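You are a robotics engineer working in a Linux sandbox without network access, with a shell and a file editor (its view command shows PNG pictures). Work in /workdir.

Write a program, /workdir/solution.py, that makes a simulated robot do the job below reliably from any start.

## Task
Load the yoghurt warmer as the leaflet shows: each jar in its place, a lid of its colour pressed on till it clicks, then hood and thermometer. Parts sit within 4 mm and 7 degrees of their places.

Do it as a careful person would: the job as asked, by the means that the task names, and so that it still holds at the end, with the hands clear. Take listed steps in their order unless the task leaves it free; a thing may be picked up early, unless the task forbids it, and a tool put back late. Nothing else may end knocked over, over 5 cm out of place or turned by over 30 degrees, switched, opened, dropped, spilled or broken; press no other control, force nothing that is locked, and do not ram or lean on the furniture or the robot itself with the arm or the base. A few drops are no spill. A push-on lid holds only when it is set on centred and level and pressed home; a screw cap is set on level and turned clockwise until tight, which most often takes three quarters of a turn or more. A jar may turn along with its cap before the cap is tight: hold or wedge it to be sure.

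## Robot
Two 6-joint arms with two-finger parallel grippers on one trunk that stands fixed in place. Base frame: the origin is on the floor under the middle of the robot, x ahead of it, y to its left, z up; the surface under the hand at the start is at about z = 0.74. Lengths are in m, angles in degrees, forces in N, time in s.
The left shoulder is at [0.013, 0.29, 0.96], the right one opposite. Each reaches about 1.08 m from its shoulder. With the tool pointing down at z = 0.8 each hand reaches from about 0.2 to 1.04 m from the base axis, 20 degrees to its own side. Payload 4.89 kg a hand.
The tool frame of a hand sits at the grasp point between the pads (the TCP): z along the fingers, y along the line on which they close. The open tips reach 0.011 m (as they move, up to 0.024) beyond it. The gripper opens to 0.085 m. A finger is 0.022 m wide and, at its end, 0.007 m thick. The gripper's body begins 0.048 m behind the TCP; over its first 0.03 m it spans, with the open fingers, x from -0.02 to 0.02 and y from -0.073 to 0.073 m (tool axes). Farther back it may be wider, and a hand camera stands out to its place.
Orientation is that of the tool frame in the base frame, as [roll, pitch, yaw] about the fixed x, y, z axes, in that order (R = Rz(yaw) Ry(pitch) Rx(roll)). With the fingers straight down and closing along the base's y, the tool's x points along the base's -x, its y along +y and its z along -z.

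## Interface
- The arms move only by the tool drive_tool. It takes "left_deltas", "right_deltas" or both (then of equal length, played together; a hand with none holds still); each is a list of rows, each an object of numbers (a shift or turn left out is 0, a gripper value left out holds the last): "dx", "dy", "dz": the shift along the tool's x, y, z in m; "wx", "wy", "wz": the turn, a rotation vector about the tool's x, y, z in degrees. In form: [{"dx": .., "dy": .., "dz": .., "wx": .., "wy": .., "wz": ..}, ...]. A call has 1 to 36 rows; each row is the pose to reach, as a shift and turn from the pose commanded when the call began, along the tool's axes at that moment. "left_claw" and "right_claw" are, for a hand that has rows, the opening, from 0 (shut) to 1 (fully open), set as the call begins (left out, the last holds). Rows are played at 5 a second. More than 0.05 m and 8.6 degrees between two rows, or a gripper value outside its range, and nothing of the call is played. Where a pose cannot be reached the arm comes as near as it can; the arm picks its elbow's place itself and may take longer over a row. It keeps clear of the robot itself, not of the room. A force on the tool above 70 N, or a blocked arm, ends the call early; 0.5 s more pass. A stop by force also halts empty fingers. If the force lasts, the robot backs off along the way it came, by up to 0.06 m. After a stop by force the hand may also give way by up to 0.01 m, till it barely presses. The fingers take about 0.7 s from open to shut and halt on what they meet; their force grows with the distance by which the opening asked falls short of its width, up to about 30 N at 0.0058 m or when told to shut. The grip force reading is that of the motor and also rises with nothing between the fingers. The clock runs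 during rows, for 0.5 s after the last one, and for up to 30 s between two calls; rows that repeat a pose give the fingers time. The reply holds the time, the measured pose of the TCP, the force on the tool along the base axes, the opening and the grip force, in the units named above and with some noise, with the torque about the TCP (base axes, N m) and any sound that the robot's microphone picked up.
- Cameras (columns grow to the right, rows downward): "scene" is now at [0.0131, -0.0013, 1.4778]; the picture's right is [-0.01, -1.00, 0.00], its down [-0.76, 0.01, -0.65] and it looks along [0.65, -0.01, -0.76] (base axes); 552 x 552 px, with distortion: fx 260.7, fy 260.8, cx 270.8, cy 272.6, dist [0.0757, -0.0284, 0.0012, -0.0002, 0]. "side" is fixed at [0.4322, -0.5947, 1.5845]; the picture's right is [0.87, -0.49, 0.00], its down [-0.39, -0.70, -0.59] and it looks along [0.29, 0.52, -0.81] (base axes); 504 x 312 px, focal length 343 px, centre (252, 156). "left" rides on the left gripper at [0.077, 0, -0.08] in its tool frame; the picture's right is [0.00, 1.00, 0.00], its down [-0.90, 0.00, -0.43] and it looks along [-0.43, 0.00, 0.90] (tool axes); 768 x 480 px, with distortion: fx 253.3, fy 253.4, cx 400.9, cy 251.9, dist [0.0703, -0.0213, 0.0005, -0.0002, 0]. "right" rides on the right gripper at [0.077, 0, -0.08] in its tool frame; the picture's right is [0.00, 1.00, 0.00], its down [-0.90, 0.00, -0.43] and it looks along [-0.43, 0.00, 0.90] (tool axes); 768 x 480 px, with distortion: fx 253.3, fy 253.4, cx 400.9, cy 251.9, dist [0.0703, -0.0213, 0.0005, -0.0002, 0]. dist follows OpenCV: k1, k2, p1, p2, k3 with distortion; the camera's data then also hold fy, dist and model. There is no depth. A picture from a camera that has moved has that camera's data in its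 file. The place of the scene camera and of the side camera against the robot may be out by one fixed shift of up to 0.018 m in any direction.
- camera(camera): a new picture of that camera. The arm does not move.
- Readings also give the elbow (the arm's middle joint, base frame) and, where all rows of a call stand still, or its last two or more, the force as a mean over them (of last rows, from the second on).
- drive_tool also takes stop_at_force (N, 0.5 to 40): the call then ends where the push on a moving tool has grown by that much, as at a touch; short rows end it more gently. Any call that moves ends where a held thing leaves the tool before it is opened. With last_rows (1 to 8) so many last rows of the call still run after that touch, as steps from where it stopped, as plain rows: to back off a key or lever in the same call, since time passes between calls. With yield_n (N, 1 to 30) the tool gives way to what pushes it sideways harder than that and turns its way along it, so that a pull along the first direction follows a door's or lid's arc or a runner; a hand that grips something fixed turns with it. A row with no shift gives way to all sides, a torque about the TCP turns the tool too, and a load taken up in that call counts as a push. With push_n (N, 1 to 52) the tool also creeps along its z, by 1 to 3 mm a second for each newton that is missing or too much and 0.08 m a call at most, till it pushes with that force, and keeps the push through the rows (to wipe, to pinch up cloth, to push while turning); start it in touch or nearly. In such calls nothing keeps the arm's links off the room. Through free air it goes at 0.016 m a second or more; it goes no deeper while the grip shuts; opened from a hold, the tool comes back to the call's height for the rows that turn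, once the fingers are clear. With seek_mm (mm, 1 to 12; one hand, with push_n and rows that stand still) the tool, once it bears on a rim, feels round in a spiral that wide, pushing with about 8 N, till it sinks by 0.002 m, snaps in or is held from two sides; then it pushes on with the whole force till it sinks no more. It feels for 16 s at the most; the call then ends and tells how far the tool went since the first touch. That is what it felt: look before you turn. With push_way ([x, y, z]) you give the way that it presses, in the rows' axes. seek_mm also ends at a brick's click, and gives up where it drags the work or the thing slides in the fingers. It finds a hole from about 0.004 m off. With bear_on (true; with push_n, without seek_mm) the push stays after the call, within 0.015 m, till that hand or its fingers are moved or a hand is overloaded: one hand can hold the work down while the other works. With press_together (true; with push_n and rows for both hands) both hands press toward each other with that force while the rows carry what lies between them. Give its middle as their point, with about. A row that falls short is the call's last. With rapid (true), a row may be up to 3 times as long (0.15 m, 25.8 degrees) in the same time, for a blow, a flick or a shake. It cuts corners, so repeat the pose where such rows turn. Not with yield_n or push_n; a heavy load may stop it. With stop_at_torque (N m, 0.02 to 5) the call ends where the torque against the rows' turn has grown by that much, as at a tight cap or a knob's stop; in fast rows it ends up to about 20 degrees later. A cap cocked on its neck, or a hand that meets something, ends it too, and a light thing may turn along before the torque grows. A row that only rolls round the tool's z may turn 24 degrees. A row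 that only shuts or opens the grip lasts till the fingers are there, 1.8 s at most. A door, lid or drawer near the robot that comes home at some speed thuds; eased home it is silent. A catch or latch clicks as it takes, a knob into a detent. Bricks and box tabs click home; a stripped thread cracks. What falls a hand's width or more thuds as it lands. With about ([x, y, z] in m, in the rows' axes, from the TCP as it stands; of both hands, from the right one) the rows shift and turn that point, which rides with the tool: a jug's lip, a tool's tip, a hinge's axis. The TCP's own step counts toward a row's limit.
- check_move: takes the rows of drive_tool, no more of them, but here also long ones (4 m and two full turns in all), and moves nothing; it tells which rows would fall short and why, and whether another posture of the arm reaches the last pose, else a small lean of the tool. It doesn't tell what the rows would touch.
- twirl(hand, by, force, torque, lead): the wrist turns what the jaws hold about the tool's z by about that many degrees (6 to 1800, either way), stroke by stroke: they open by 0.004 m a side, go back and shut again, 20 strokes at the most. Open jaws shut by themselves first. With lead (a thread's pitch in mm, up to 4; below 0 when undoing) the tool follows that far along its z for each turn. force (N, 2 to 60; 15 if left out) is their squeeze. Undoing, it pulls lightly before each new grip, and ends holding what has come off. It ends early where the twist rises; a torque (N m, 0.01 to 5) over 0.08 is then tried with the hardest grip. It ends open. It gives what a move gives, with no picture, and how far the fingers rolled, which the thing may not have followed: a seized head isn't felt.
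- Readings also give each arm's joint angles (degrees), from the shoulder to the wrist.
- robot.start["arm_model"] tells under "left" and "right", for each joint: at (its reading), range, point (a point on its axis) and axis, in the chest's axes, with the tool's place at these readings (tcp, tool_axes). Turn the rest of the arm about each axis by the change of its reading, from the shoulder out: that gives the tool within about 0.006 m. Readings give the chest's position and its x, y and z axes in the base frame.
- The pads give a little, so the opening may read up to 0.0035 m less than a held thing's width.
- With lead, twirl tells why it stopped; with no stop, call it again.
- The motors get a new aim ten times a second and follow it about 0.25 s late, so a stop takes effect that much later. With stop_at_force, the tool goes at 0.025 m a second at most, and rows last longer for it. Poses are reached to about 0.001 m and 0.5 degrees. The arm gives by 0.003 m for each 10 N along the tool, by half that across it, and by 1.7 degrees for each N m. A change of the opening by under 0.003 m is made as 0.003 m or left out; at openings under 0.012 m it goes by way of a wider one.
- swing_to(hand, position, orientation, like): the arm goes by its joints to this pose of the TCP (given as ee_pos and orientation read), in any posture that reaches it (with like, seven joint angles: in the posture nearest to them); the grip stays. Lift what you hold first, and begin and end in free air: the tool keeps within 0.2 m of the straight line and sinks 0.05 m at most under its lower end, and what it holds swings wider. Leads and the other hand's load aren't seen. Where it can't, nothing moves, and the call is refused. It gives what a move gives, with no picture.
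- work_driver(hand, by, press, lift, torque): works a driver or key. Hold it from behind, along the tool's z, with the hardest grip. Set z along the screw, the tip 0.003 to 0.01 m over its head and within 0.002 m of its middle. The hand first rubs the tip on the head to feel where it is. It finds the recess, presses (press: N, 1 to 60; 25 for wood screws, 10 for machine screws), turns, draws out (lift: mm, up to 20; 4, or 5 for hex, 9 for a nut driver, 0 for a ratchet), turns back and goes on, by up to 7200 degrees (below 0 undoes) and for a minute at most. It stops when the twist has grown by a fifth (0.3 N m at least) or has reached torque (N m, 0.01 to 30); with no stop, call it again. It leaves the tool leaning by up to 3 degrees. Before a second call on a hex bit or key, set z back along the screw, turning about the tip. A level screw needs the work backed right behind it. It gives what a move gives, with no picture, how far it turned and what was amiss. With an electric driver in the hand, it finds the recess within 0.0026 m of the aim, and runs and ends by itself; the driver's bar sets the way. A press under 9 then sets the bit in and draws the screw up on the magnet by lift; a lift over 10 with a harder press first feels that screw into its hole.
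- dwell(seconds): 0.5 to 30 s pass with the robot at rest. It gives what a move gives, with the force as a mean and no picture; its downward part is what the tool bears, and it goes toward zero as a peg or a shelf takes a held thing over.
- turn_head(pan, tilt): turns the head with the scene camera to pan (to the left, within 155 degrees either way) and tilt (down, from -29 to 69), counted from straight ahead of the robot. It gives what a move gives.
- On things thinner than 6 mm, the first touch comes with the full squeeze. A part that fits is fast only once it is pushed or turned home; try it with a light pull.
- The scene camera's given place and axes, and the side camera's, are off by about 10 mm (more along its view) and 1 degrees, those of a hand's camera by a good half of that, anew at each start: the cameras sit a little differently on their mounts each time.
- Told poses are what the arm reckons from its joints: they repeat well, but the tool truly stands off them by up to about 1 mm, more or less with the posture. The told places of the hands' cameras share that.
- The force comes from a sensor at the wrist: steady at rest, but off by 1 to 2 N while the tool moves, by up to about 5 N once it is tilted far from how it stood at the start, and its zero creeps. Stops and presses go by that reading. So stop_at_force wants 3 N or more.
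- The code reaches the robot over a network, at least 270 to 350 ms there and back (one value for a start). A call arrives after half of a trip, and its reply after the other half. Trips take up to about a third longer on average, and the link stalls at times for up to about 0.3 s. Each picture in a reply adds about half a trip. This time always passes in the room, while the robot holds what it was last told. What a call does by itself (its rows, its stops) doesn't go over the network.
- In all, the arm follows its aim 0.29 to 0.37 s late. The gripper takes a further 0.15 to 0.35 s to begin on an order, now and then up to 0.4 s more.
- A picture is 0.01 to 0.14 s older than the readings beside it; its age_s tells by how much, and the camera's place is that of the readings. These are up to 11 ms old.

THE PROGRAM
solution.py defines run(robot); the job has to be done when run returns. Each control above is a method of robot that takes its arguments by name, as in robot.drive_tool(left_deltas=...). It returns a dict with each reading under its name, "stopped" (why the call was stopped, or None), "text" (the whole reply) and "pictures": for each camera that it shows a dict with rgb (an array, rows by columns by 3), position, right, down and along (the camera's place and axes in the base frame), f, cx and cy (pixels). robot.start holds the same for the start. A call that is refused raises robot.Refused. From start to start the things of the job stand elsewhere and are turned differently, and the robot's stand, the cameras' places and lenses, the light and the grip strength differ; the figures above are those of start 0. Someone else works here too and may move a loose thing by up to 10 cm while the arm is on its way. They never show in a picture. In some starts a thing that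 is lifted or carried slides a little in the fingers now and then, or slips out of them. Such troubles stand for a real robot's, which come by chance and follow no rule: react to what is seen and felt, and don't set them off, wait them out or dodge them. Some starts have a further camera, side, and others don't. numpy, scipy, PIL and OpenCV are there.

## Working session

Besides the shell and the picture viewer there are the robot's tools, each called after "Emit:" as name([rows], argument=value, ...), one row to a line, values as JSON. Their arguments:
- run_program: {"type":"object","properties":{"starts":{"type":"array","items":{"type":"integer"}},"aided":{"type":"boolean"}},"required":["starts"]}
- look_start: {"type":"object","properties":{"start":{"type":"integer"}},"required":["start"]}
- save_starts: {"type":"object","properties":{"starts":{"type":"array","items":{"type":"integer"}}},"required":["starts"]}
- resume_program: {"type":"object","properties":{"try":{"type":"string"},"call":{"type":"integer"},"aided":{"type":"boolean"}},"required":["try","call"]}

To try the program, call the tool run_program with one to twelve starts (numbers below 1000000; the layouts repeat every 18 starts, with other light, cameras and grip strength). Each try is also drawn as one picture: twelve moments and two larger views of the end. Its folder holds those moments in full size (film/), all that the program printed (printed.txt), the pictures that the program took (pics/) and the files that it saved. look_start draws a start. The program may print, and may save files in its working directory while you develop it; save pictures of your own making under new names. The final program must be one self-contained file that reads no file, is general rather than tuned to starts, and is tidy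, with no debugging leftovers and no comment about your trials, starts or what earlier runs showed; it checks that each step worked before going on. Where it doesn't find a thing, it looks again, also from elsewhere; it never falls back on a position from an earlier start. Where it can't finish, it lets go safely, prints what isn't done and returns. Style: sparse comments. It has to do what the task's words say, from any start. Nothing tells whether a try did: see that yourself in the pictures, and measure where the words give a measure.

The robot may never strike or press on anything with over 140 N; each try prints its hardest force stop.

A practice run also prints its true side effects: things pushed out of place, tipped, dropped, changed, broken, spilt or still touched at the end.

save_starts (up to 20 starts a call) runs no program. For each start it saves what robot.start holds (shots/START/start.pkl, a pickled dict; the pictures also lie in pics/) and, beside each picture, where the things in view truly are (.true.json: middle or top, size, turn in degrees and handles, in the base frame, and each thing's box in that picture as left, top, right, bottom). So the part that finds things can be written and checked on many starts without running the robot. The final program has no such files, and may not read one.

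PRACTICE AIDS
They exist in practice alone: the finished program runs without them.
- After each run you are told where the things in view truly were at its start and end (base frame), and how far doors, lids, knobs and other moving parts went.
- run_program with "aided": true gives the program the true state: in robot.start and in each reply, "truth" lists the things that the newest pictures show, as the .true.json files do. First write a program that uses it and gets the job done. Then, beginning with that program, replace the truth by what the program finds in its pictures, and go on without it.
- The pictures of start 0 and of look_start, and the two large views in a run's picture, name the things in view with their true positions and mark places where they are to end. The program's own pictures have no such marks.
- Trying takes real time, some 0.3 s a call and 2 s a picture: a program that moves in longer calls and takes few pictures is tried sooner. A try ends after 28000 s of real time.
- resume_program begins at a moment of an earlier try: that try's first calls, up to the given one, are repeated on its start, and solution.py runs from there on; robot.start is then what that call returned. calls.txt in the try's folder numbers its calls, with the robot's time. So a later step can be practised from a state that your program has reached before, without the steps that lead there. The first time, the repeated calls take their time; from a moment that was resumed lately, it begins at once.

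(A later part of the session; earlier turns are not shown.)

View /workdir/v/sc0.png

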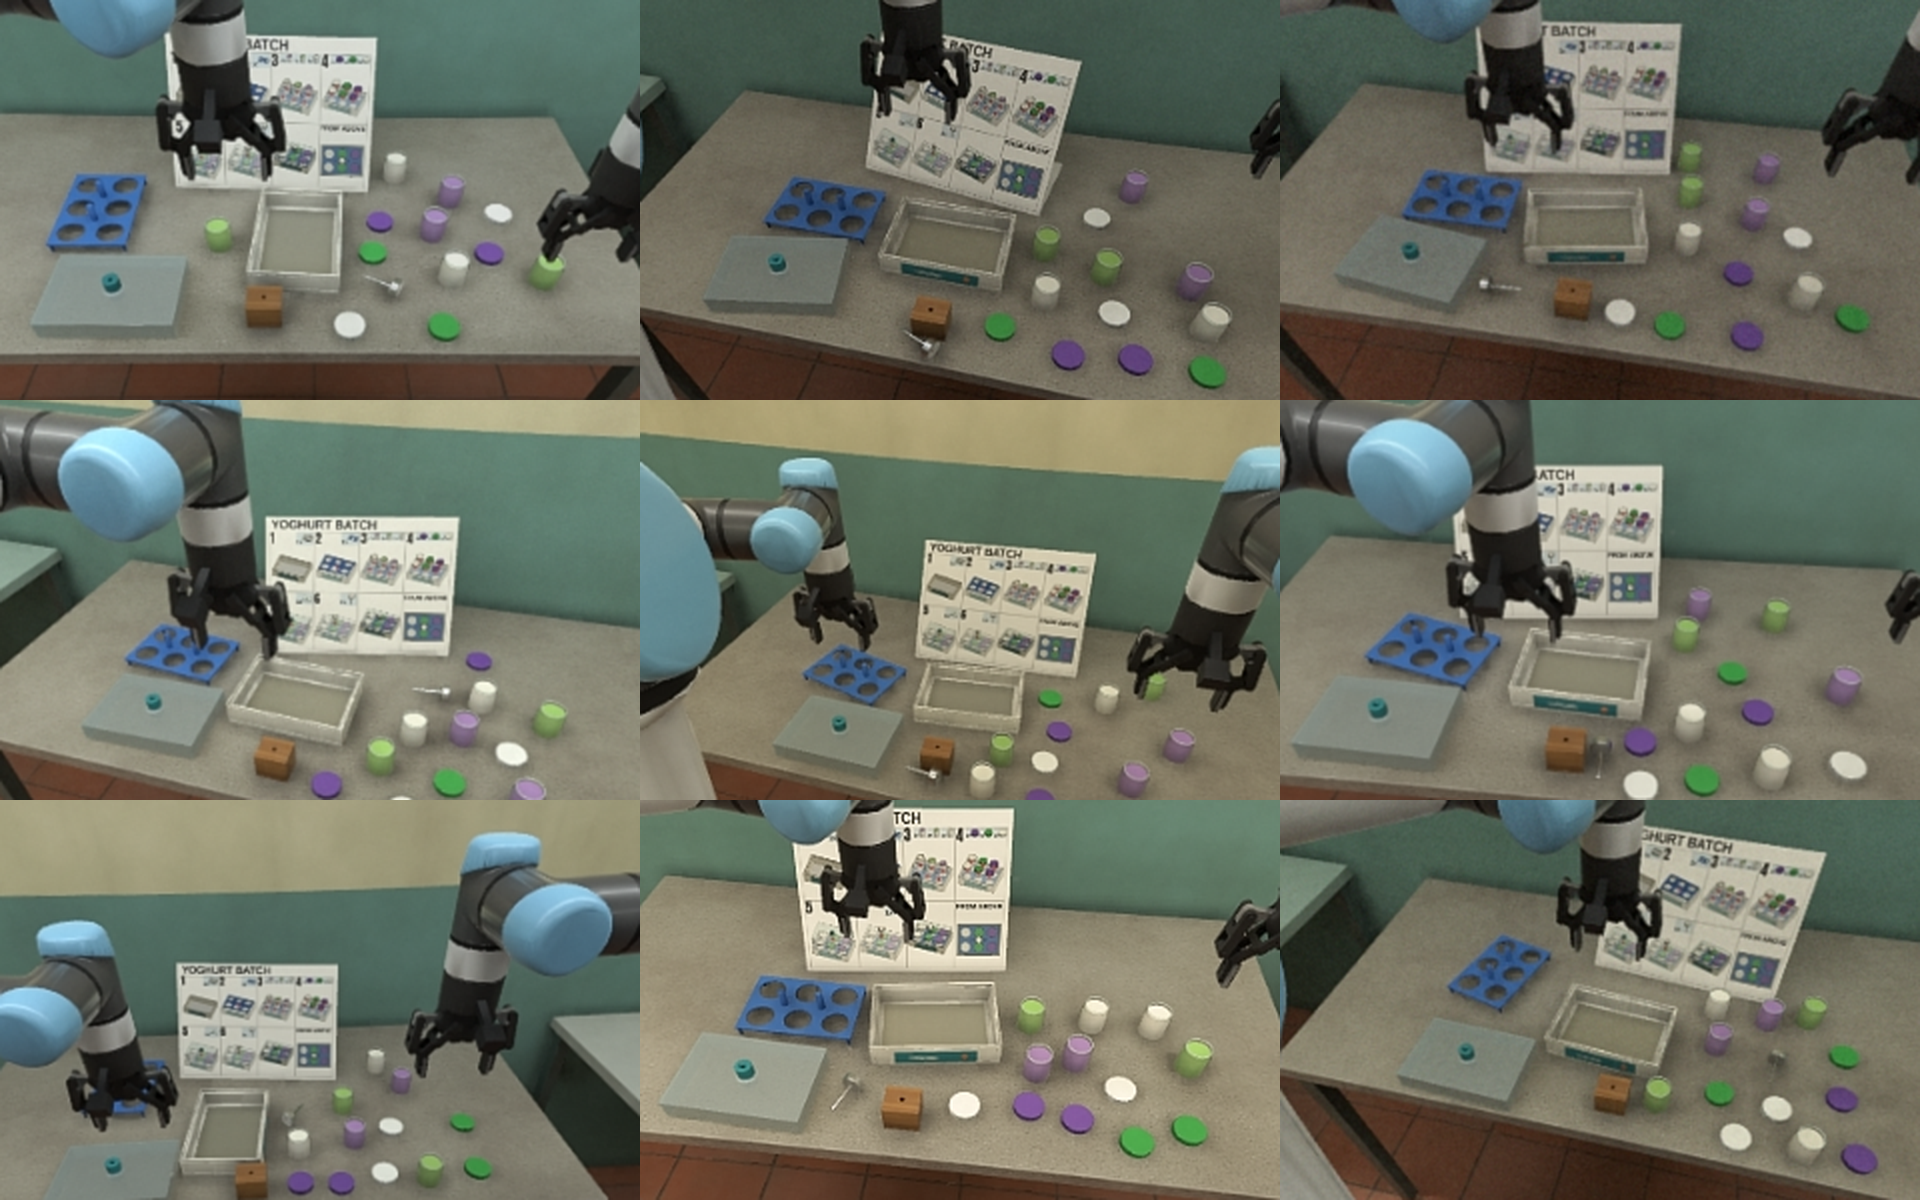

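View /workdir/v/sc1.png

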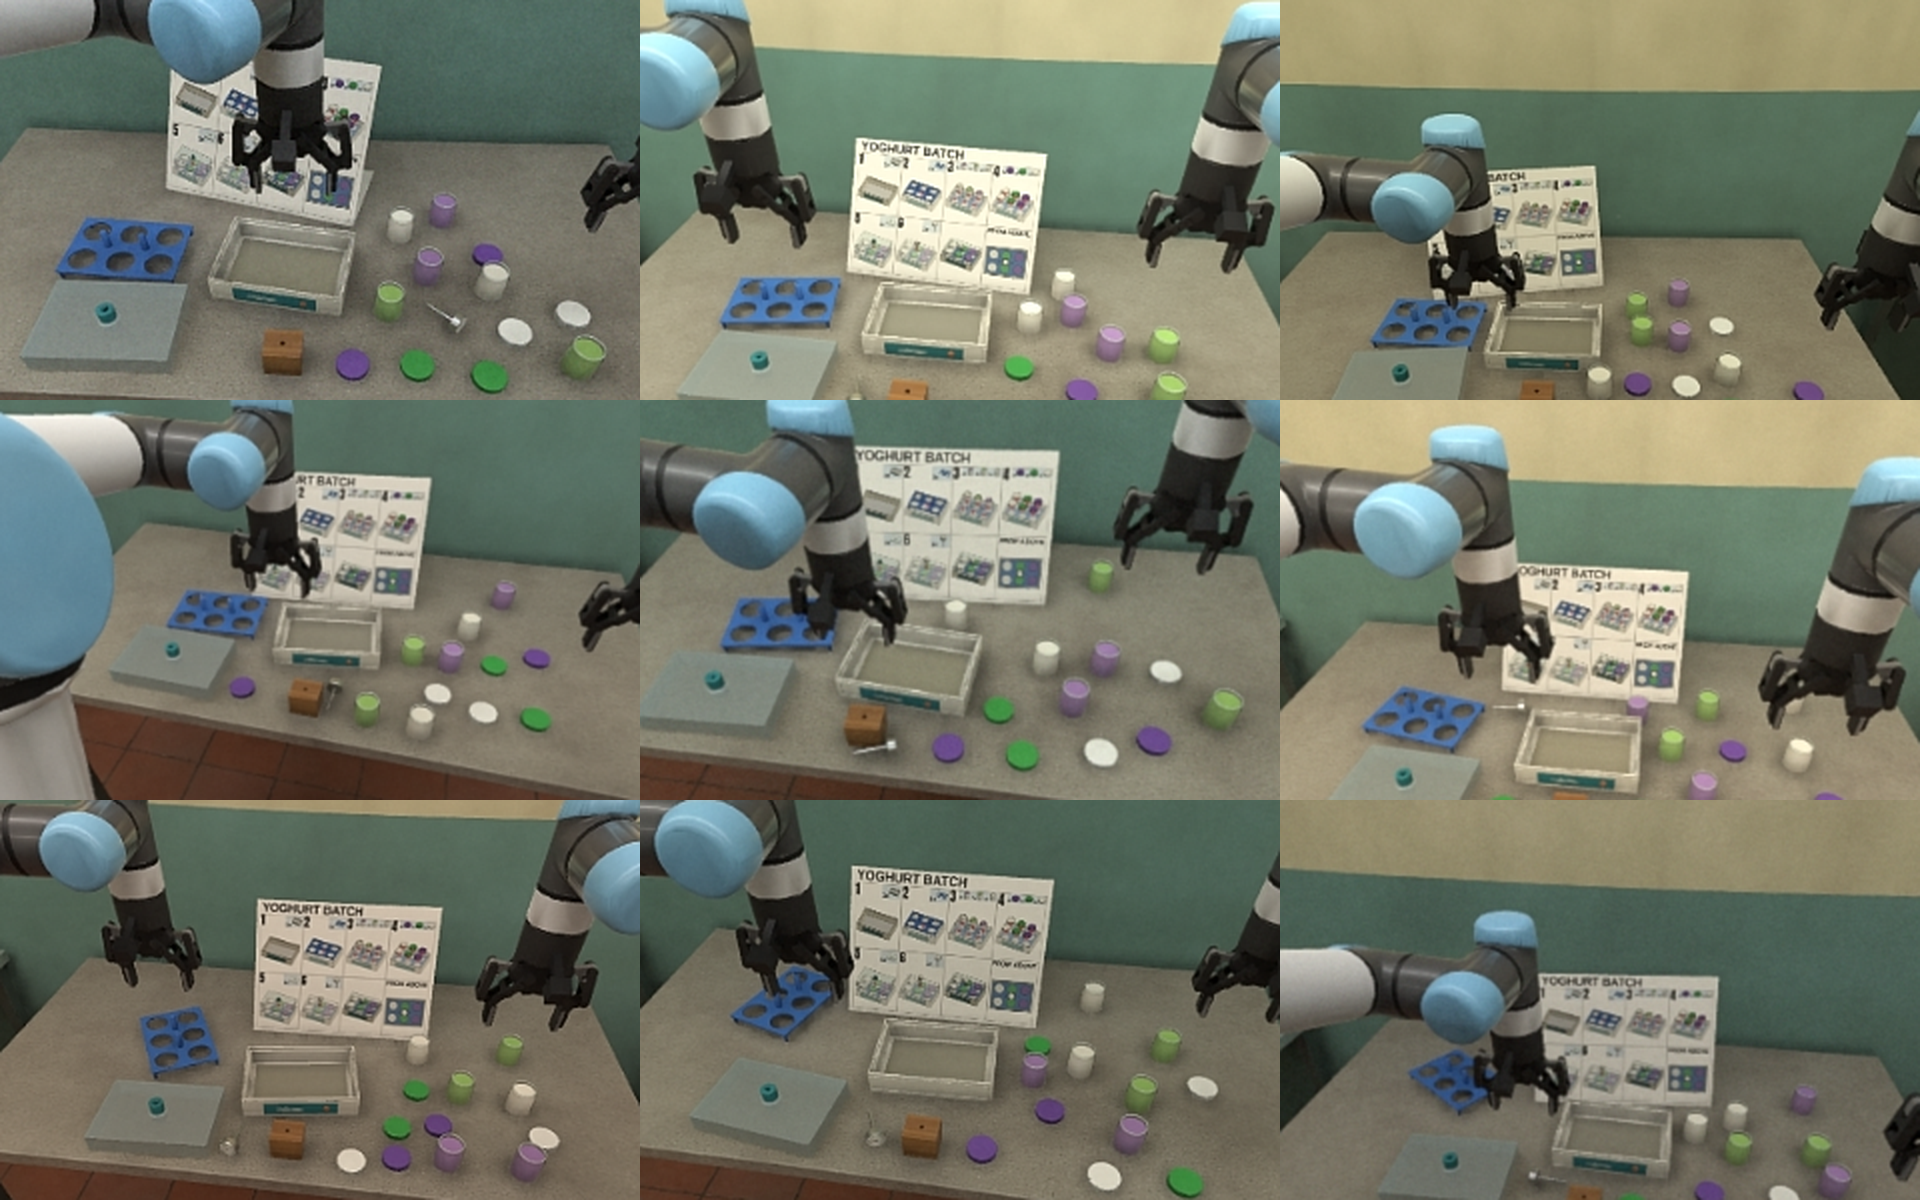

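```bash
cd /workdir; cat > base.py <<'E'
import pickle
import numpy as np, cv2
from scipy.spatial.transform import Rotation as Rot

def rz(a): return Rot.from_euler('z',a,degrees=True).as_matrix()
def ry(a): return Rot.from_euler('y',a,degrees=True).as_matrix()
def rx(a): return Rot.from_euler('x',a,degrees=True).as_matrix()
DOWN=np.diag([-1.,1,-1])
def down(yaw=0,pitch=0): return rz(yaw)@ry(-pitch)@DOWN

class Bot:
    def __init__(s,robot):
        s.r=robot; s.last=robot.start; s.log=[]; s.n=0
    def pose(s,h):
        return np.array(s.last[h+'_ee_pos']),Rot.from_euler('xyz',s.last[h+'_orientation'],degrees=True).as_matrix()
    def note(s,r,h,tag=''):
        s.last={**s.last,**r}
        print(tag,'t',r['t'],r[h+'_ee_pos'],r[h+'_orientation'],'F',r[h+'_force'],'T',r[h+'_wrist_torque'],'w',r[h+'_grip_width'],r[h+'_grasp_force'],r['stopped'],{k:v for k,v in r.items() if k not in s.r.start and k!='truth'},list(r.get('pictures',{})))
        return r
    def move(s,h,p,R=None,step=0.04,astep=8,hold=0,claw=None,**kw):
        p=np.array(p,float)
        while True:
            p0,R0=s.pose(h)
            if R is None: R=R0
            d=R0.T@(p-p0); w=Rot.from_matrix(R0.T@R).as_rotvec(degrees=True)
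            n=max(1,int(np.ceil(max(np.linalg.norm(d)/step,np.linalg.norm(w)/astep))))
            ks=list(range(1,n+1))+[n]*hold
            rows=[dict(zip(('dx','dy','dz','wx','wy','wz'),map(float,np.r_[d,w]*k/n))) for k in ks[:36]]
            a={h+'_deltas':rows}
            if claw is not None: a[h+'_claw']=claw
            r=s.note(s.r.drive_tool(**a,**kw),h,'move %s'%np.round(p,4))
            if n<=36 or r['stopped']: return r
    def grip(s,h,c,n=1):
        return s.note(s.r.drive_tool(**{h+'_deltas':[{}]*n,h+'_claw':c}),h,'grip')
    def pic(s,c,tag=''):
        r=s.r.camera(camera=c); s.last={**s.last,**r}
        pickle.dump(r,open('p%02d_%s_%s.pkl'%(s.n,c,tag),'wb')); s.n+=1
        return r
def find(r,name): return [t for t in r['truth'] if name in t['name']]
E
cat > e1.py <<'E'
def run(robot):
    b=Bot(robot)
    print(robot.start['truth'])
    tr=robot.start['truth']
    if isinstance(tr,dict): tr=tr['things']
    T={t['name']:np.array(t['centre']) for t in tr}
    w=T['yoghurt warmer']
    r=b.move('left',[w[0]+0.10,w[1],1.10],down(0,65),hold=2); print(r['text'])
    r=b.pic('left','leaf'); print(r['text'])
    for dy in (0.1,-0.1):
        b.move('left',[w[0]+0.17,w[1]+dy,1.10],down(0,65),hold=2);b.pic('left','leaf')
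    for dy in (-0.1,0.1):
        b.move('left',[w[0]+0.13,w[1]+dy,1.0],down(0,65),hold=2);b.pic('left','leaf')
    for n,z in (('yoghurt warmer',0.88),('jar rack',0.86),('warmer hood',0.86),('dial thermometer',0.83)):
        b.move('left',[T[n][0]+0.05,T[n][1],z],down(0,0),hold=2);b.pic('left',n.split()[-1])
        b.move('left',[T[n][0]+0.0,T[n][1],z+0.02],down(0,35),hold=2);b.pic('left',n.split()[-1])
    for n,z in (('taro yoghurt jar',0.83),('jar lid',0.83),('plain yoghurt jar',0.83)):
        b.move('right',[T[n][0],T[n][1],z+0.05],down(0,0),hold=2)
        b.move('right',[T[n][0],T[n][1],z],down(0,0),hold=2);b.pic('right',n.split()[-1])
        b.move('right',[T[n][0]+0.07,T[n][1],z],down(0,0),hold=2);b.pic('right',n.split()[-1])
    r=robot.check_move(left_deltas=[{'dx':-1.0}]);print(r)
E
cat base.py e1.py > solution.py; grep -A17 '== 1 ' dump.txt
```

```text
== 1 [0.6104, 0.2132, 1.0815] [-180.0, 0.1, 179.9] [0.633, -0.3034, 1.0395] [0.0, 0.0001, 0.96] [12.9, 51.4] {'scene': ((552, 552, 3), 248.3), 'right': ((480, 768, 3), 253.3), 'left': ((480, 768, 3), 253.3), 'side': ((312, 504, 3), 353.8)}
    dial thermometer [0.434, 0.185, 0.758] [0.036, 0.036, 0.072] -24.0 90 [0.74, 0.776] []
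    jar lid [0.468, -0.07, 0.746] [0.054, 0.054, 0.013] -54.0 0 [0.74, 0.753] []
    jar lid [0.486, -0.179, 0.746] [0.054, 0.054, 0.013] -25.0 0 [0.74, 0.753] []
    jar lid [0.489, -0.29, 0.746] [0.054, 0.054, 0.013] -95.0 0 [0.74, 0.753] []
    jar lid [0.498, 0.051, 0.746] [0.054, 0.054, 0.013] -24.0 0 [0.74, 0.753] []
    jar lid [0.573, -0.142, 0.746] [0.054, 0.054, 0.013] -110.0 0 [0.74, 0.753] []
    jar lid [0.814, -0.099, 0.746] [0.054, 0.054, 0.013] 29.0 0 [0.74, 0.753] []
    jar rack [0.71, 0.463, 0.769] [0.217, 0.147, 0.058] -90.0 0 [0.74, 0.798] []
    pandan yoghurt jar [0.662, -0.12, 0.769] [0.05, 0.05, 0.058] -174.0 0 [0.74, 0.798] []
    pandan yoghurt jar [0.697, -0.005, 0.769] [0.05, 0.05, 0.058] 166.0 0 [0.74, 0.798] []
    plain yoghurt jar [0.574, -0.294, 0.769] [0.05, 0.05, 0.058] 135.0 0 [0.74, 0.798] []
    plain yoghurt jar [0.577, -0.017, 0.769] [0.05, 0.05, 0.058] -95.0 0 [0.74, 0.798] []
    taro yoghurt jar [0.661, -0.274, 0.769] [0.05, 0.05, 0.058] 82.0 0 [0.74, 0.798] []
    taro yoghurt jar [0.907, -0.166, 0.769] [0.05, 0.05, 0.058] 53.0 0 [0.74, 0.798] []
    warmer hood [0.516, 0.473, 0.771] [0.228, 0.158, 0.062] 101.0 0 [0.74, 0.802] []
    yoghurt warmer [0.662, 0.182, 0.765] [0.236, 0.166, 0.051] -90.0 0 [0.74, 0.791] []
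== 2 [0.5999, 0.2034, 1.0357] [180.0, -0.1, -179.9] [0.5521, -0.252, 1.0844] [-0.0001, -0.0001, 0.9599] [8.9, 51.3] {'scene': ((552, 552, 3), 243.7), 'right': ((480, 768, 3), 253.3), 'left': ((480, 768, 3), 253.3), 'side': ((312, 504, 3), 336.4)}
```

Emit:
run_program(starts=[1], aided=true)

```text
start 1: the program ran to its end; ended at 62 s after 42 calls; force stops 0; side effects: none; picture: runs/002_start1/film.png
truly, at the start (base frame, m): yoghurt warmer middle [0.662, 0.182, 0.765], turned -90.0 degrees; jar rack middle [0.71, 0.463, 0.769], turned -90.0 degrees; plain yoghurt jar middle [0.574, -0.294, 0.769], turned 135.0 degrees; plain yoghurt jar middle [0.577, -0.017, 0.769], turned -95.0 degrees; pandan yoghurt jar middle [0.662, -0.12, 0.769], turned -174.0 degrees; pandan yoghurt jar middle [0.697, -0.005, 0.769], turned 166.0 degrees; taro yoghurt jar middle [0.661, -0.274, 0.769], turned 82.0 degrees; taro yoghurt jar middle [0.907, -0.166, 0.769], turned 53.0 degrees; warmer hood middle [0.516, 0.473, 0.771], turned 101.0 degrees; dial thermometer middle [0.434, 0.185, 0.758], turned -24.0 degrees; jar lid middle [0.814, -0.099, 0.746], turned 29.0 degrees; jar lid middle [0.573, -0.142, 0.746], turned -110.0 degrees; jar lid middle [0.498, 0.051, 0.746], turned -24.0 degrees; jar lid middle [0.489, -0.29, 0.746], turned -95.0 degrees; jar lid middle [0.468, -0.07, 0.746], turned -54.0 degrees; jar lid middle [0.486, -0.179, 0.746], turned -25.0 degrees
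truly, at the end (base frame, m): yoghurt warmer middle [0.662, 0.182, 0.765], turned -90.0 degrees; jar rack middle [0.71, 0.463, 0.769], turned -90.0 degrees; plain yoghurt jar middle [0.574, -0.294, 0.769], turned 135.0 degrees; plain yoghurt jar middle [0.577, -0.017, 0.769], turned -95.0 degrees; pandan yoghurt jar middle [0.662, -0.12, 0.769], turned -174.0 degrees; pandan yoghurt jar middle [0.697, -0.005, 0.769], turned 166.0 degrees; taro yoghurt jar middle [0.661, -0.274, 0.769], turned 82.0 degrees; taro yoghurt jar middle [0.907, -0.166, 0.769], turned 53.0 degrees; warmer hood middle [0.516, 0.473, 0.771], turned 101.0 degrees; dial thermometer middle [0.434, 0.185, 0.758], turned -24.0 degrees; jar lid middle [0.814, -0.099, 0.746], turned 29.0 degrees; jar lid middle [0.573, -0.142, 0.746], turned -110.0 degrees; jar lid middle [0.498, 0.051, 0.746], turned -24.0 degrees; jar lid middle [0.489, -0.29, 0.746], turned -95.0 degrees; jar lid middle [0.468, -0.07, 0.746], turned -54.0 degrees; jar lid middle [0.486, -0.179, 0.746], turned -25.0 degrees
'left hand would fall short': 'row 1 (row 1: joint 3 at its end (1 is at the shoulder); short by 0.35 m and 0.0 degrees; no clear posture reaches the last pose from here)', 'truth': [{'name': 'yoghurt warmer', 'centre': [0.662, 0.182, 0.765], 'size': [0.236, 0.166, 0.051], 'yaw': -90.0, 'tilt': 0, 'foot_top_z': [0.74, 0.791]}, {'name': 'jar rack', 'centre': [0.71, 0.463, 0.769], 'size': [0.217, 0.147, 0.058], 'yaw': -90.0, 'tilt': 0, 'foot_top_z': [0.74, 0.798]}, {'name': 'plain yoghurt jar', 'centre': [0.574, -0.294, 0.769], 'size': [0.05, 0.05, 0.058], 'yaw': 135.0, 'tilt': 0, 'foot_top_z': [0.74, 0.798]}, {'name': 'plain yoghurt jar', 'centre': [0.577, -0.017, 0.769], 'size': [0.05, 0.05, 0.058], 'yaw': -95.0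, 'tilt': 0, 'foot_top_z': [0.74, 0.798]}, {'name': 'pandan yoghurt jar', 'centre': [0.662, -0.12, 0.769], 'size': [0.05, 0.05, 0.058], 'yaw': -174.0, 'tilt': 0, 'foot_top_z': [0.74, 0.798]}, {'name': 'pandan yoghurt jar', 'centre': [0.697, -0.005, 0.769], 'size': [0.05, 0.05, 0.058], 'yaw': 166.0, 'tilt': 0, 'foot_top_z': [0.74, 0.798]}, {'name': 'taro yoghurt jar', 'centre': [0.661, -0.274, 0.769], 'size': [0.05, 0.05, 0.058], 'yaw': 82.0, 'tilt': 0, 'foot_top_z': [0.74, 0.798]}, {'name': 'taro yoghurt jar', 'centre': [0.907, -0.166, 0.769], 'size': [0.05, 0.05, 0.058], 'yaw': 53.0, 'tilt': 0, 'foot_top_z': [0.74, 0.798]}, {'name': 'warmer hood', 'centre': [0.516, 0.473, 0.771], 'size': [0.228, 0.158, 0.062], 'yaw': 101.0, 'tilt': 0, 'foot_top_z': [0.74, 0.802]}, {'name': 'dial thermometer', 'centre': [0.434, 0.185, 0.758], 'size': [0.036, 0.036, 0.072], 'yaw': -24.0, 'tilt': 90, 'foot_top_z': [0.74, 0.776]}, {'name': 'jar lid', 'centre': [0.814, -0.099, 0.746], 'size': [0.054, 0.054, 0.013], 'yaw': 29.0, 'tilt': 0, 'foot_top_z': [0.74, 0.753]}, {'name': 'jar lid', 'centre': [0.573, -0.142, 0.746], 'size': [0.054, 0.054, 0.013], 'yaw': -110.0, 'tilt': 0, 'foot_top_z': [0.74, 0.753]}, {'name': 'jar lid', 'centre': [0.498, 0.051, 0.746], 'size': [0.054, 0.054, 0.013], 'yaw': -24.0, 'tilt': 0, 'foot_top_z': [0.74, 0.753]}, {'name': 'jar lid', 'centre': [0.489, -0.29, 0.746], 'size': [0.054, 0.054, 0.013], 'yaw': -95.0, 'tilt': 0, 'foot_top_z': [0.74, 0.753]}, {'name': 'jar lid', 'centre': [0.468, -0.07, 0.746], 'size': [0.054, 0.054, 0.013], 'yaw': -54.0, 'tilt': 0, 'foot_top_z': [0.74, 0.753]}, {'name': 'jar lid', 'centre': [0.486, -0.179, 0.746], 'size': [0.054, 0.054, 0.013], 'yaw': -25.0, 'tilt': 0, 'foot_top_z': [0.74, 0.753]}], 'pictures': {}}
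```

```bash
cd /workdir; ls runs runs/002_start1 runs/002_start1/pics; cat runs/002_start1/calls.txt | cut -c1-200 | head; cut -c1-260 runs/002_start1/printed.txt
```

```text
runs:
002_start1

runs/002_start1:
calls.txt
film
film.png
p00_left_leaf.pkl
p01_left_leaf.pkl
p02_left_leaf.pkl
p03_left_leaf.pkl
p04_left_leaf.pkl
p05_left_warmer.pkl
p06_left_warmer.pkl
p07_left_rack.pkl
p08_left_rack.pkl
p09_left_hood.pkl
p10_left_hood.pkl
p11_left_thermometer.pkl
p12_left_thermometer.pkl
p13_right_jar.pkl
p14_right_jar.pkl
p15_right_lid.pkl
p16_right_lid.pkl
p17_right_jar.pkl
p18_right_jar.pkl
pics
printed.txt
solution.py

runs/002_start1/pics:
000_left.json
000_left.png
000_right.json
000_right.png
000_scene.json
000_scene.png
000_side.json
000_side.png
002_left.json
002_left.png
005_left.json
005_left.png
007_left.json
007_left.png
010_left.json
010_left.png
012_left.json
012_left.png
015_left.json
015_left.png
017_left.json
017_left.png
020_left.json
020_left.png
022_left.json
022_left.png
025_left.json
025_left.png
027_left.json
027_left.png
030_left.json
030_left.png
032_left.json
032_left.png
036_right.json
036_right.png
038_right.json
038_right.png
042_right.json
042_right.png
044_right.json
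044_right.png
048_right.json
048_right.png
050_right.json
050_right.png
1 3.0 s drive_tool
2 3.3 s camera
3 5.6 s drive_tool
4 5.9 s camera
5 8.4 s drive_tool
6 8.7 s camera
7 10.8 s drive_tool
8 11.1 s camera
9 13.8 s drive_tool
10 14.1 s camera
[{'name': 'yoghurt warmer', 'centre': [0.662, 0.182, 0.765], 'size': [0.236, 0.166, 0.051], 'yaw': -90.0, 'tilt': 0, 'foot_top_z': [0.74, 0.791]}, {'name': 'jar rack', 'centre': [0.71, 0.463, 0.769], 'size': [0.217, 0.147, 0.058], 'yaw': -90.0, 'tilt': 0, 'foo
move [0.762 0.182 1.1  ] t 3.0 [0.762, 0.1823, 1.0995] [179.9, 64.9, 179.9] F [0.5, 0.3, -5.7] T [-0.14, -0.67, -0.05] w 0.0853 0.0 None {'left_mean force': [0.41, 0.34, -4.7], 'right_mean force': [-0.06, 0.11, -0.14], "left joints allow a turn about the tool'
t: 3.0
left_ee_pos: [0.762, 0.1823, 1.0995]
left_orientation: [179.9, 64.9, 179.9]
left_force: [0.5, 0.3, -5.7]
left_mean force: [0.41, 0.34, -4.7]
left_wrist_torque: [-0.14, -0.67, -0.05]
left_grip_width: 0.0853
left_grasp_force: 0.0
left_joint angles: [11.8, 23.1, 0.0, 104.4, 191.9, 100.6, 5.0]
left_elbow: [0.222, 0.379, 1.3509]
right_ee_pos: [0.633, -0.3034, 1.0395]
right_orientation: [180.0, -0.1, 179.9]
right_force: [0.0, 0.0, 0.0]
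right_mean force: [-0.06, 0.11, -0.14]
right_wrist_torque: [0.0, 0.0, 0.0]
right_grip_width: 0.0853
right_grasp_force: 0.1
right_joint angles: [-1.7, 12.1, 0.0, 91.8, 103.7, 90.0, -1.6]
right_elbow: [0.149, -0.4161, 1.3759]
left joints allow a turn about the tool's z of: [180.0, -170.0]
chest position: [0.0001, 0.0001, 0.96]
chest axes: [[1.0, 0.0, -0.0001], [0.0, 1.0, 0.0], [0.0001, 0.0, 1.0]]
head pan, tilt: [12.9, 51.4]
taken
move [0.832 0.282 1.1  ] t 5.6 [0.832, 0.2819, 1.1001] [179.9, 64.9, 179.9] F [0.4, 0.2, -6.0] T [-0.11, -0.74, -0.02] w 0.0853 0.0 None {'left_mean force': [0.75, 0.07, -5.51], 'right_mean force': [-0.22, 0.14, -0.23], "left joints allow a turn about the tool
move [0.832 0.082 1.1  ] t 8.4 [0.8321, 0.0819, 1.1004] [179.9, 64.9, 179.9] F [0.8, 0.5, -5.7] T [-0.15, -0.65, -0.07] w 0.0853 0.1 None {'left_mean force': [0.6, 0.1, -5.49], 'right_mean force': [-0.36, 0.39, 0.43], "left joints allow a turn about the tool's
move [0.792 0.082 1.   ] t 10.8 [0.7922, 0.082, 0.9997] [180.0, 65.1, -180.0] F [0.8, -0.2, -5.4] T [-0.1, -0.65, 0.03] w 0.0853 0.0 None {'left_mean force': [0.61, 0.33, -5.55], 'right_mean force': [-0.35, 0.52, 0.07], "left joints allow a turn about the tool
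move [0.792 0.282 1.   ] t 13.8 [0.7919, 0.282, 1.0002] [180.0, 65.1, 179.9] F [0.7, 0.2, -5.7] T [-0.12, -0.66, -0.03] w 0.0853 0.0 None {'left_mean force': [0.35, 0.21, -5.44], 'right_mean force': [0.1, -0.12, 0.14], "left joints allow a turn about the tool'
move [0.712 0.182 0.88 ] t 17.4 [0.7131, 0.1809, 0.8796] [-179.8, 0.1, -179.7] F [0.5, 0.2, -0.4] T [-0.03, 0.07, 0.01] w 0.0853 0.2 None {'left_mean force': [0.22, -0.2, -0.43], 'right_mean force': [0.2, 0.09, -0.03], "left joints allow a turn about the tool'
move [0.662 0.182 0.9  ] t 20.2 [0.6619, 0.1826, 0.9] [179.8, 34.9, 179.8] F [-0.4, 0.2, -2.8] T [-0.09, -0.26, 0.0] w 0.0853 0.1 None {'left_mean force': [-0.5, 0.3, -2.37], 'right_mean force': [0.05, 0.12, 0.35], "left joints allow a turn about the tool's z 
move [0.76  0.463 0.86 ] t 23.6 [0.7594, 0.4628, 0.86] [-179.9, 0.3, -180.0] F [0.2, 0.0, -0.2] T [-0.01, 0.01, 0.01] w 0.0853 0.1 None {'left_mean force': [0.39, 0.29, -0.35], 'right_mean force': [0.0, -0.25, 0.32], "left joints allow a turn about the tool's 
move [0.71  0.463 0.88 ] t 26.4 [0.7105, 0.4635, 0.8804] [180.0, 34.7, -180.0] F [-0.4, 0.1, -2.7] T [-0.07, -0.25, 0.0] w 0.0853 0.0 None {'left_mean force': [-0.53, -0.09, -2.19], 'right_mean force': [-0.08, 0.39, 0.68], "left joints allow a turn about the t
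move [0.566 0.473 0.86 ] t 29.2 [0.5656, 0.4721, 0.8591] [179.9, 0.0, 180.0] F [0.8, -0.3, -0.3] T [0.06, 0.12, 0.01] w 0.0853 0.1 None {'left_mean force': [-0.16, -0.16, -0.51], 'right_mean force': [-0.46, 0.05, -0.01], "left joints allow a turn about the too
move [0.516 0.473 0.88 ] t 31.9 [0.5165, 0.474, 0.8801] [-179.8, 35.1, -179.9] F [-0.1, 0.7, -2.7] T [-0.15, -0.23, -0.06] w 0.0853 0.0 None {'left_mean force': [-0.3, 0.29, -2.1], 'right_mean force': [-0.77, -0.02, -0.15], "left joints allow a turn about the 
move [0.484 0.185 0.83 ] t 35.4 [0.4837, 0.1845, 0.8303] [179.9, 0.2, -179.9] F [0.2, -0.1, -0.2] T [0.01, 0.03, 0.0] w 0.0853 0.1 None {'left_mean force': [0.33, -0.45, -0.42], 'right_mean force': [-0.61, -0.42, -0.14], "left joints allow a turn about the too
move [0.434 0.185 0.85 ] t 38.1 [0.4345, 0.1853, 0.8502] [-180.0, 34.5, -180.0] F [-0.2, 0.2, -2.6] T [-0.08, -0.21, -0.01] w 0.0853 0.0 None {'left_mean force': [-0.35, 0.35, -2.05], 'right_mean force': [-0.43, -0.24, 0.35], "left joints allow a turn about th
move [ 0.907 -0.166  0.88 ] t 41.7 [0.9067, -0.1661, 0.8804] [180.0, -0.1, 179.9] F [-0.4, 0.4, 0.4] T [-0.05, -0.08, 0.0] w 0.0853 0.0 None {'left_mean force': [-0.34, 0.23, -2.69], 'right_mean force': [0.04, 0.34, -0.09], "right joints allow a turn about the
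move [ 0.907 -0.166  0.83 ] t 43.5 [0.9069, -0.1664, 0.8294] [180.0, -0.1, 179.9] F [-0.2, 0.0, -0.4] T [0.02, -0.05, 0.0] w 0.0853 0.1 None {'left_mean force': [-0.35, 0.29, -2.83], 'right_mean force': [-0.15, -0.03, -0.42], "right joints allow a turn about t
move [ 0.977 -0.166  0.83 ] t 45.5 [0.9439, -0.1655, 0.83] [179.9, 0.2, 180.0] F [-0.4, -0.2, 0.1] T [0.04, -0.06, -0.01] w 0.0853 0.1 None {'right hand out of reach, approached as far as the arm can': 'row 2 (row 2: joint 3 at its end (1 is at the shoulder); 
move [ 0.486 -0.179  0.88 ] t 49.9 [0.4862, -0.18, 0.8795] [-180.0, 0.2, 180.0] F [0.5, 0.0, -0.3] T [0.01, 0.06, 0.01] w 0.0853 0.1 None {'left_mean force': [-0.3, 0.52, -2.82], 'right_mean force': [-0.38, -0.23, -0.04], "right joints allow a turn about the t
move [ 0.486 -0.179  0.83 ] t 51.6 [0.4862, -0.1791, 0.8295] [-179.9, -0.1, 180.0] F [-0.1, -0.1, -0.1] T [0.01, -0.03, -0.01] w 0.0853 0.1 None {'left_mean force': [-0.44, 0.49, -2.67], 'right_mean force': [0.01, 0.08, -0.42], "right joints allow a turn about
move [ 0.556 -0.179  0.83 ] t 54.0 [0.556, -0.1791, 0.8298] [180.0, -0.1, 180.0] F [0.1, -0.3, -0.5] T [0.03, 0.01, 0.0] w 0.0853 0.0 None {'left_mean force': [-0.31, 0.38, -2.63], 'right_mean force': [0.54, -0.28, -0.56], "right joints allow a turn about the 
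move [ 0.577 -0.017  0.88 ] t 56.8 [0.5762, -0.0169, 0.8807] [-179.9, -0.1, 180.0] F [-0.7, -0.1, -0.5] T [0.04, -0.12, -0.01] w 0.0853 0.1 None {'left_mean force': [-0.14, 0.36, -2.69], 'right_mean force': [-0.52, 0.33, -0.24], "right joints allow a turn abou
move [ 0.577 -0.017  0.83 ] t 58.5 [0.5768, -0.0169, 0.83] [-180.0, 0.3, 180.0] F [-0.5, 0.2, -0.1] T [-0.01, -0.07, 0.01] w 0.0853 0.0 None {'left_mean force': [-0.11, 0.32, -2.77], 'right_mean force': [-0.31, 0.21, -0.3], "right joints allow a turn about the
move [ 0.647 -0.017  0.83 ] t 60.8 [0.6474, -0.0169, 0.8295] [179.6, 0.0, 180.0] F [-0.4, -0.3, -0.6] T [0.05, -0.08, 0.0] w 0.0853 0.2 None {'left_mean force': [-0.07, 0.45, -2.87], 'right_mean force': [-0.04, -0.06, -0.29], "right joints allow a turn about t
{'stopped': None, 'text': 'left hand would fall short: row 1 (row 1: joint 3 at its end (1 is at the shoulder); short by 0.35 m and 0.0 degrees; no clear posture reaches the last pose from here)', 'left hand would fall short': 'row 1 (row 1: joint 3 at its end
```

```bash
cd /workdir; cat > mont.py <<'E'
import sys,glob
from PIL import Image
def mont(files,out,cols=2,scale=1.25,rot=False,crop=None):
    ims=[Image.open(f).convert('RGB') if isinstance(f,str) else Image.fromarray(f) for f in files]
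    if crop: ims=[i.crop(crop) for i in ims]
    if rot: ims=[i.rotate(180) for i in ims]
    w,h=int(max(i.width for i in ims)*scale),int(max(i.height for i in ims)*scale)
    W=Image.new('RGB',(w*cols,h*((len(ims)+cols-1)//cols)))
    for k,i in enumerate(ims): W.paste(i.resize((int(i.width*scale),int(i.height*scale)),Image.LANCZOS),(k%cols*w,k//cols*h))
    W.save(out)
E
python3 -c "
from mont import *
d='runs/002_start1/pics/'
mont([d+f'{i:03d}_left.png' for i in (5,7,12,10)],'v/a.png',rot=True,crop=(100,20,700,420),scale=1.6)
mont([d+f'{i:03d}_left.png' for i in (15,17,20,22)],'v/b.png')
mont([d+f'{i:03d}_left.png' for i in (25,27,30,32)],'v/c.png')
mont([d+f'{i:03d}_right.png' for i in (36,38,42,44,48,50)],'v/d.png')
"
```

```text
(no output)
```

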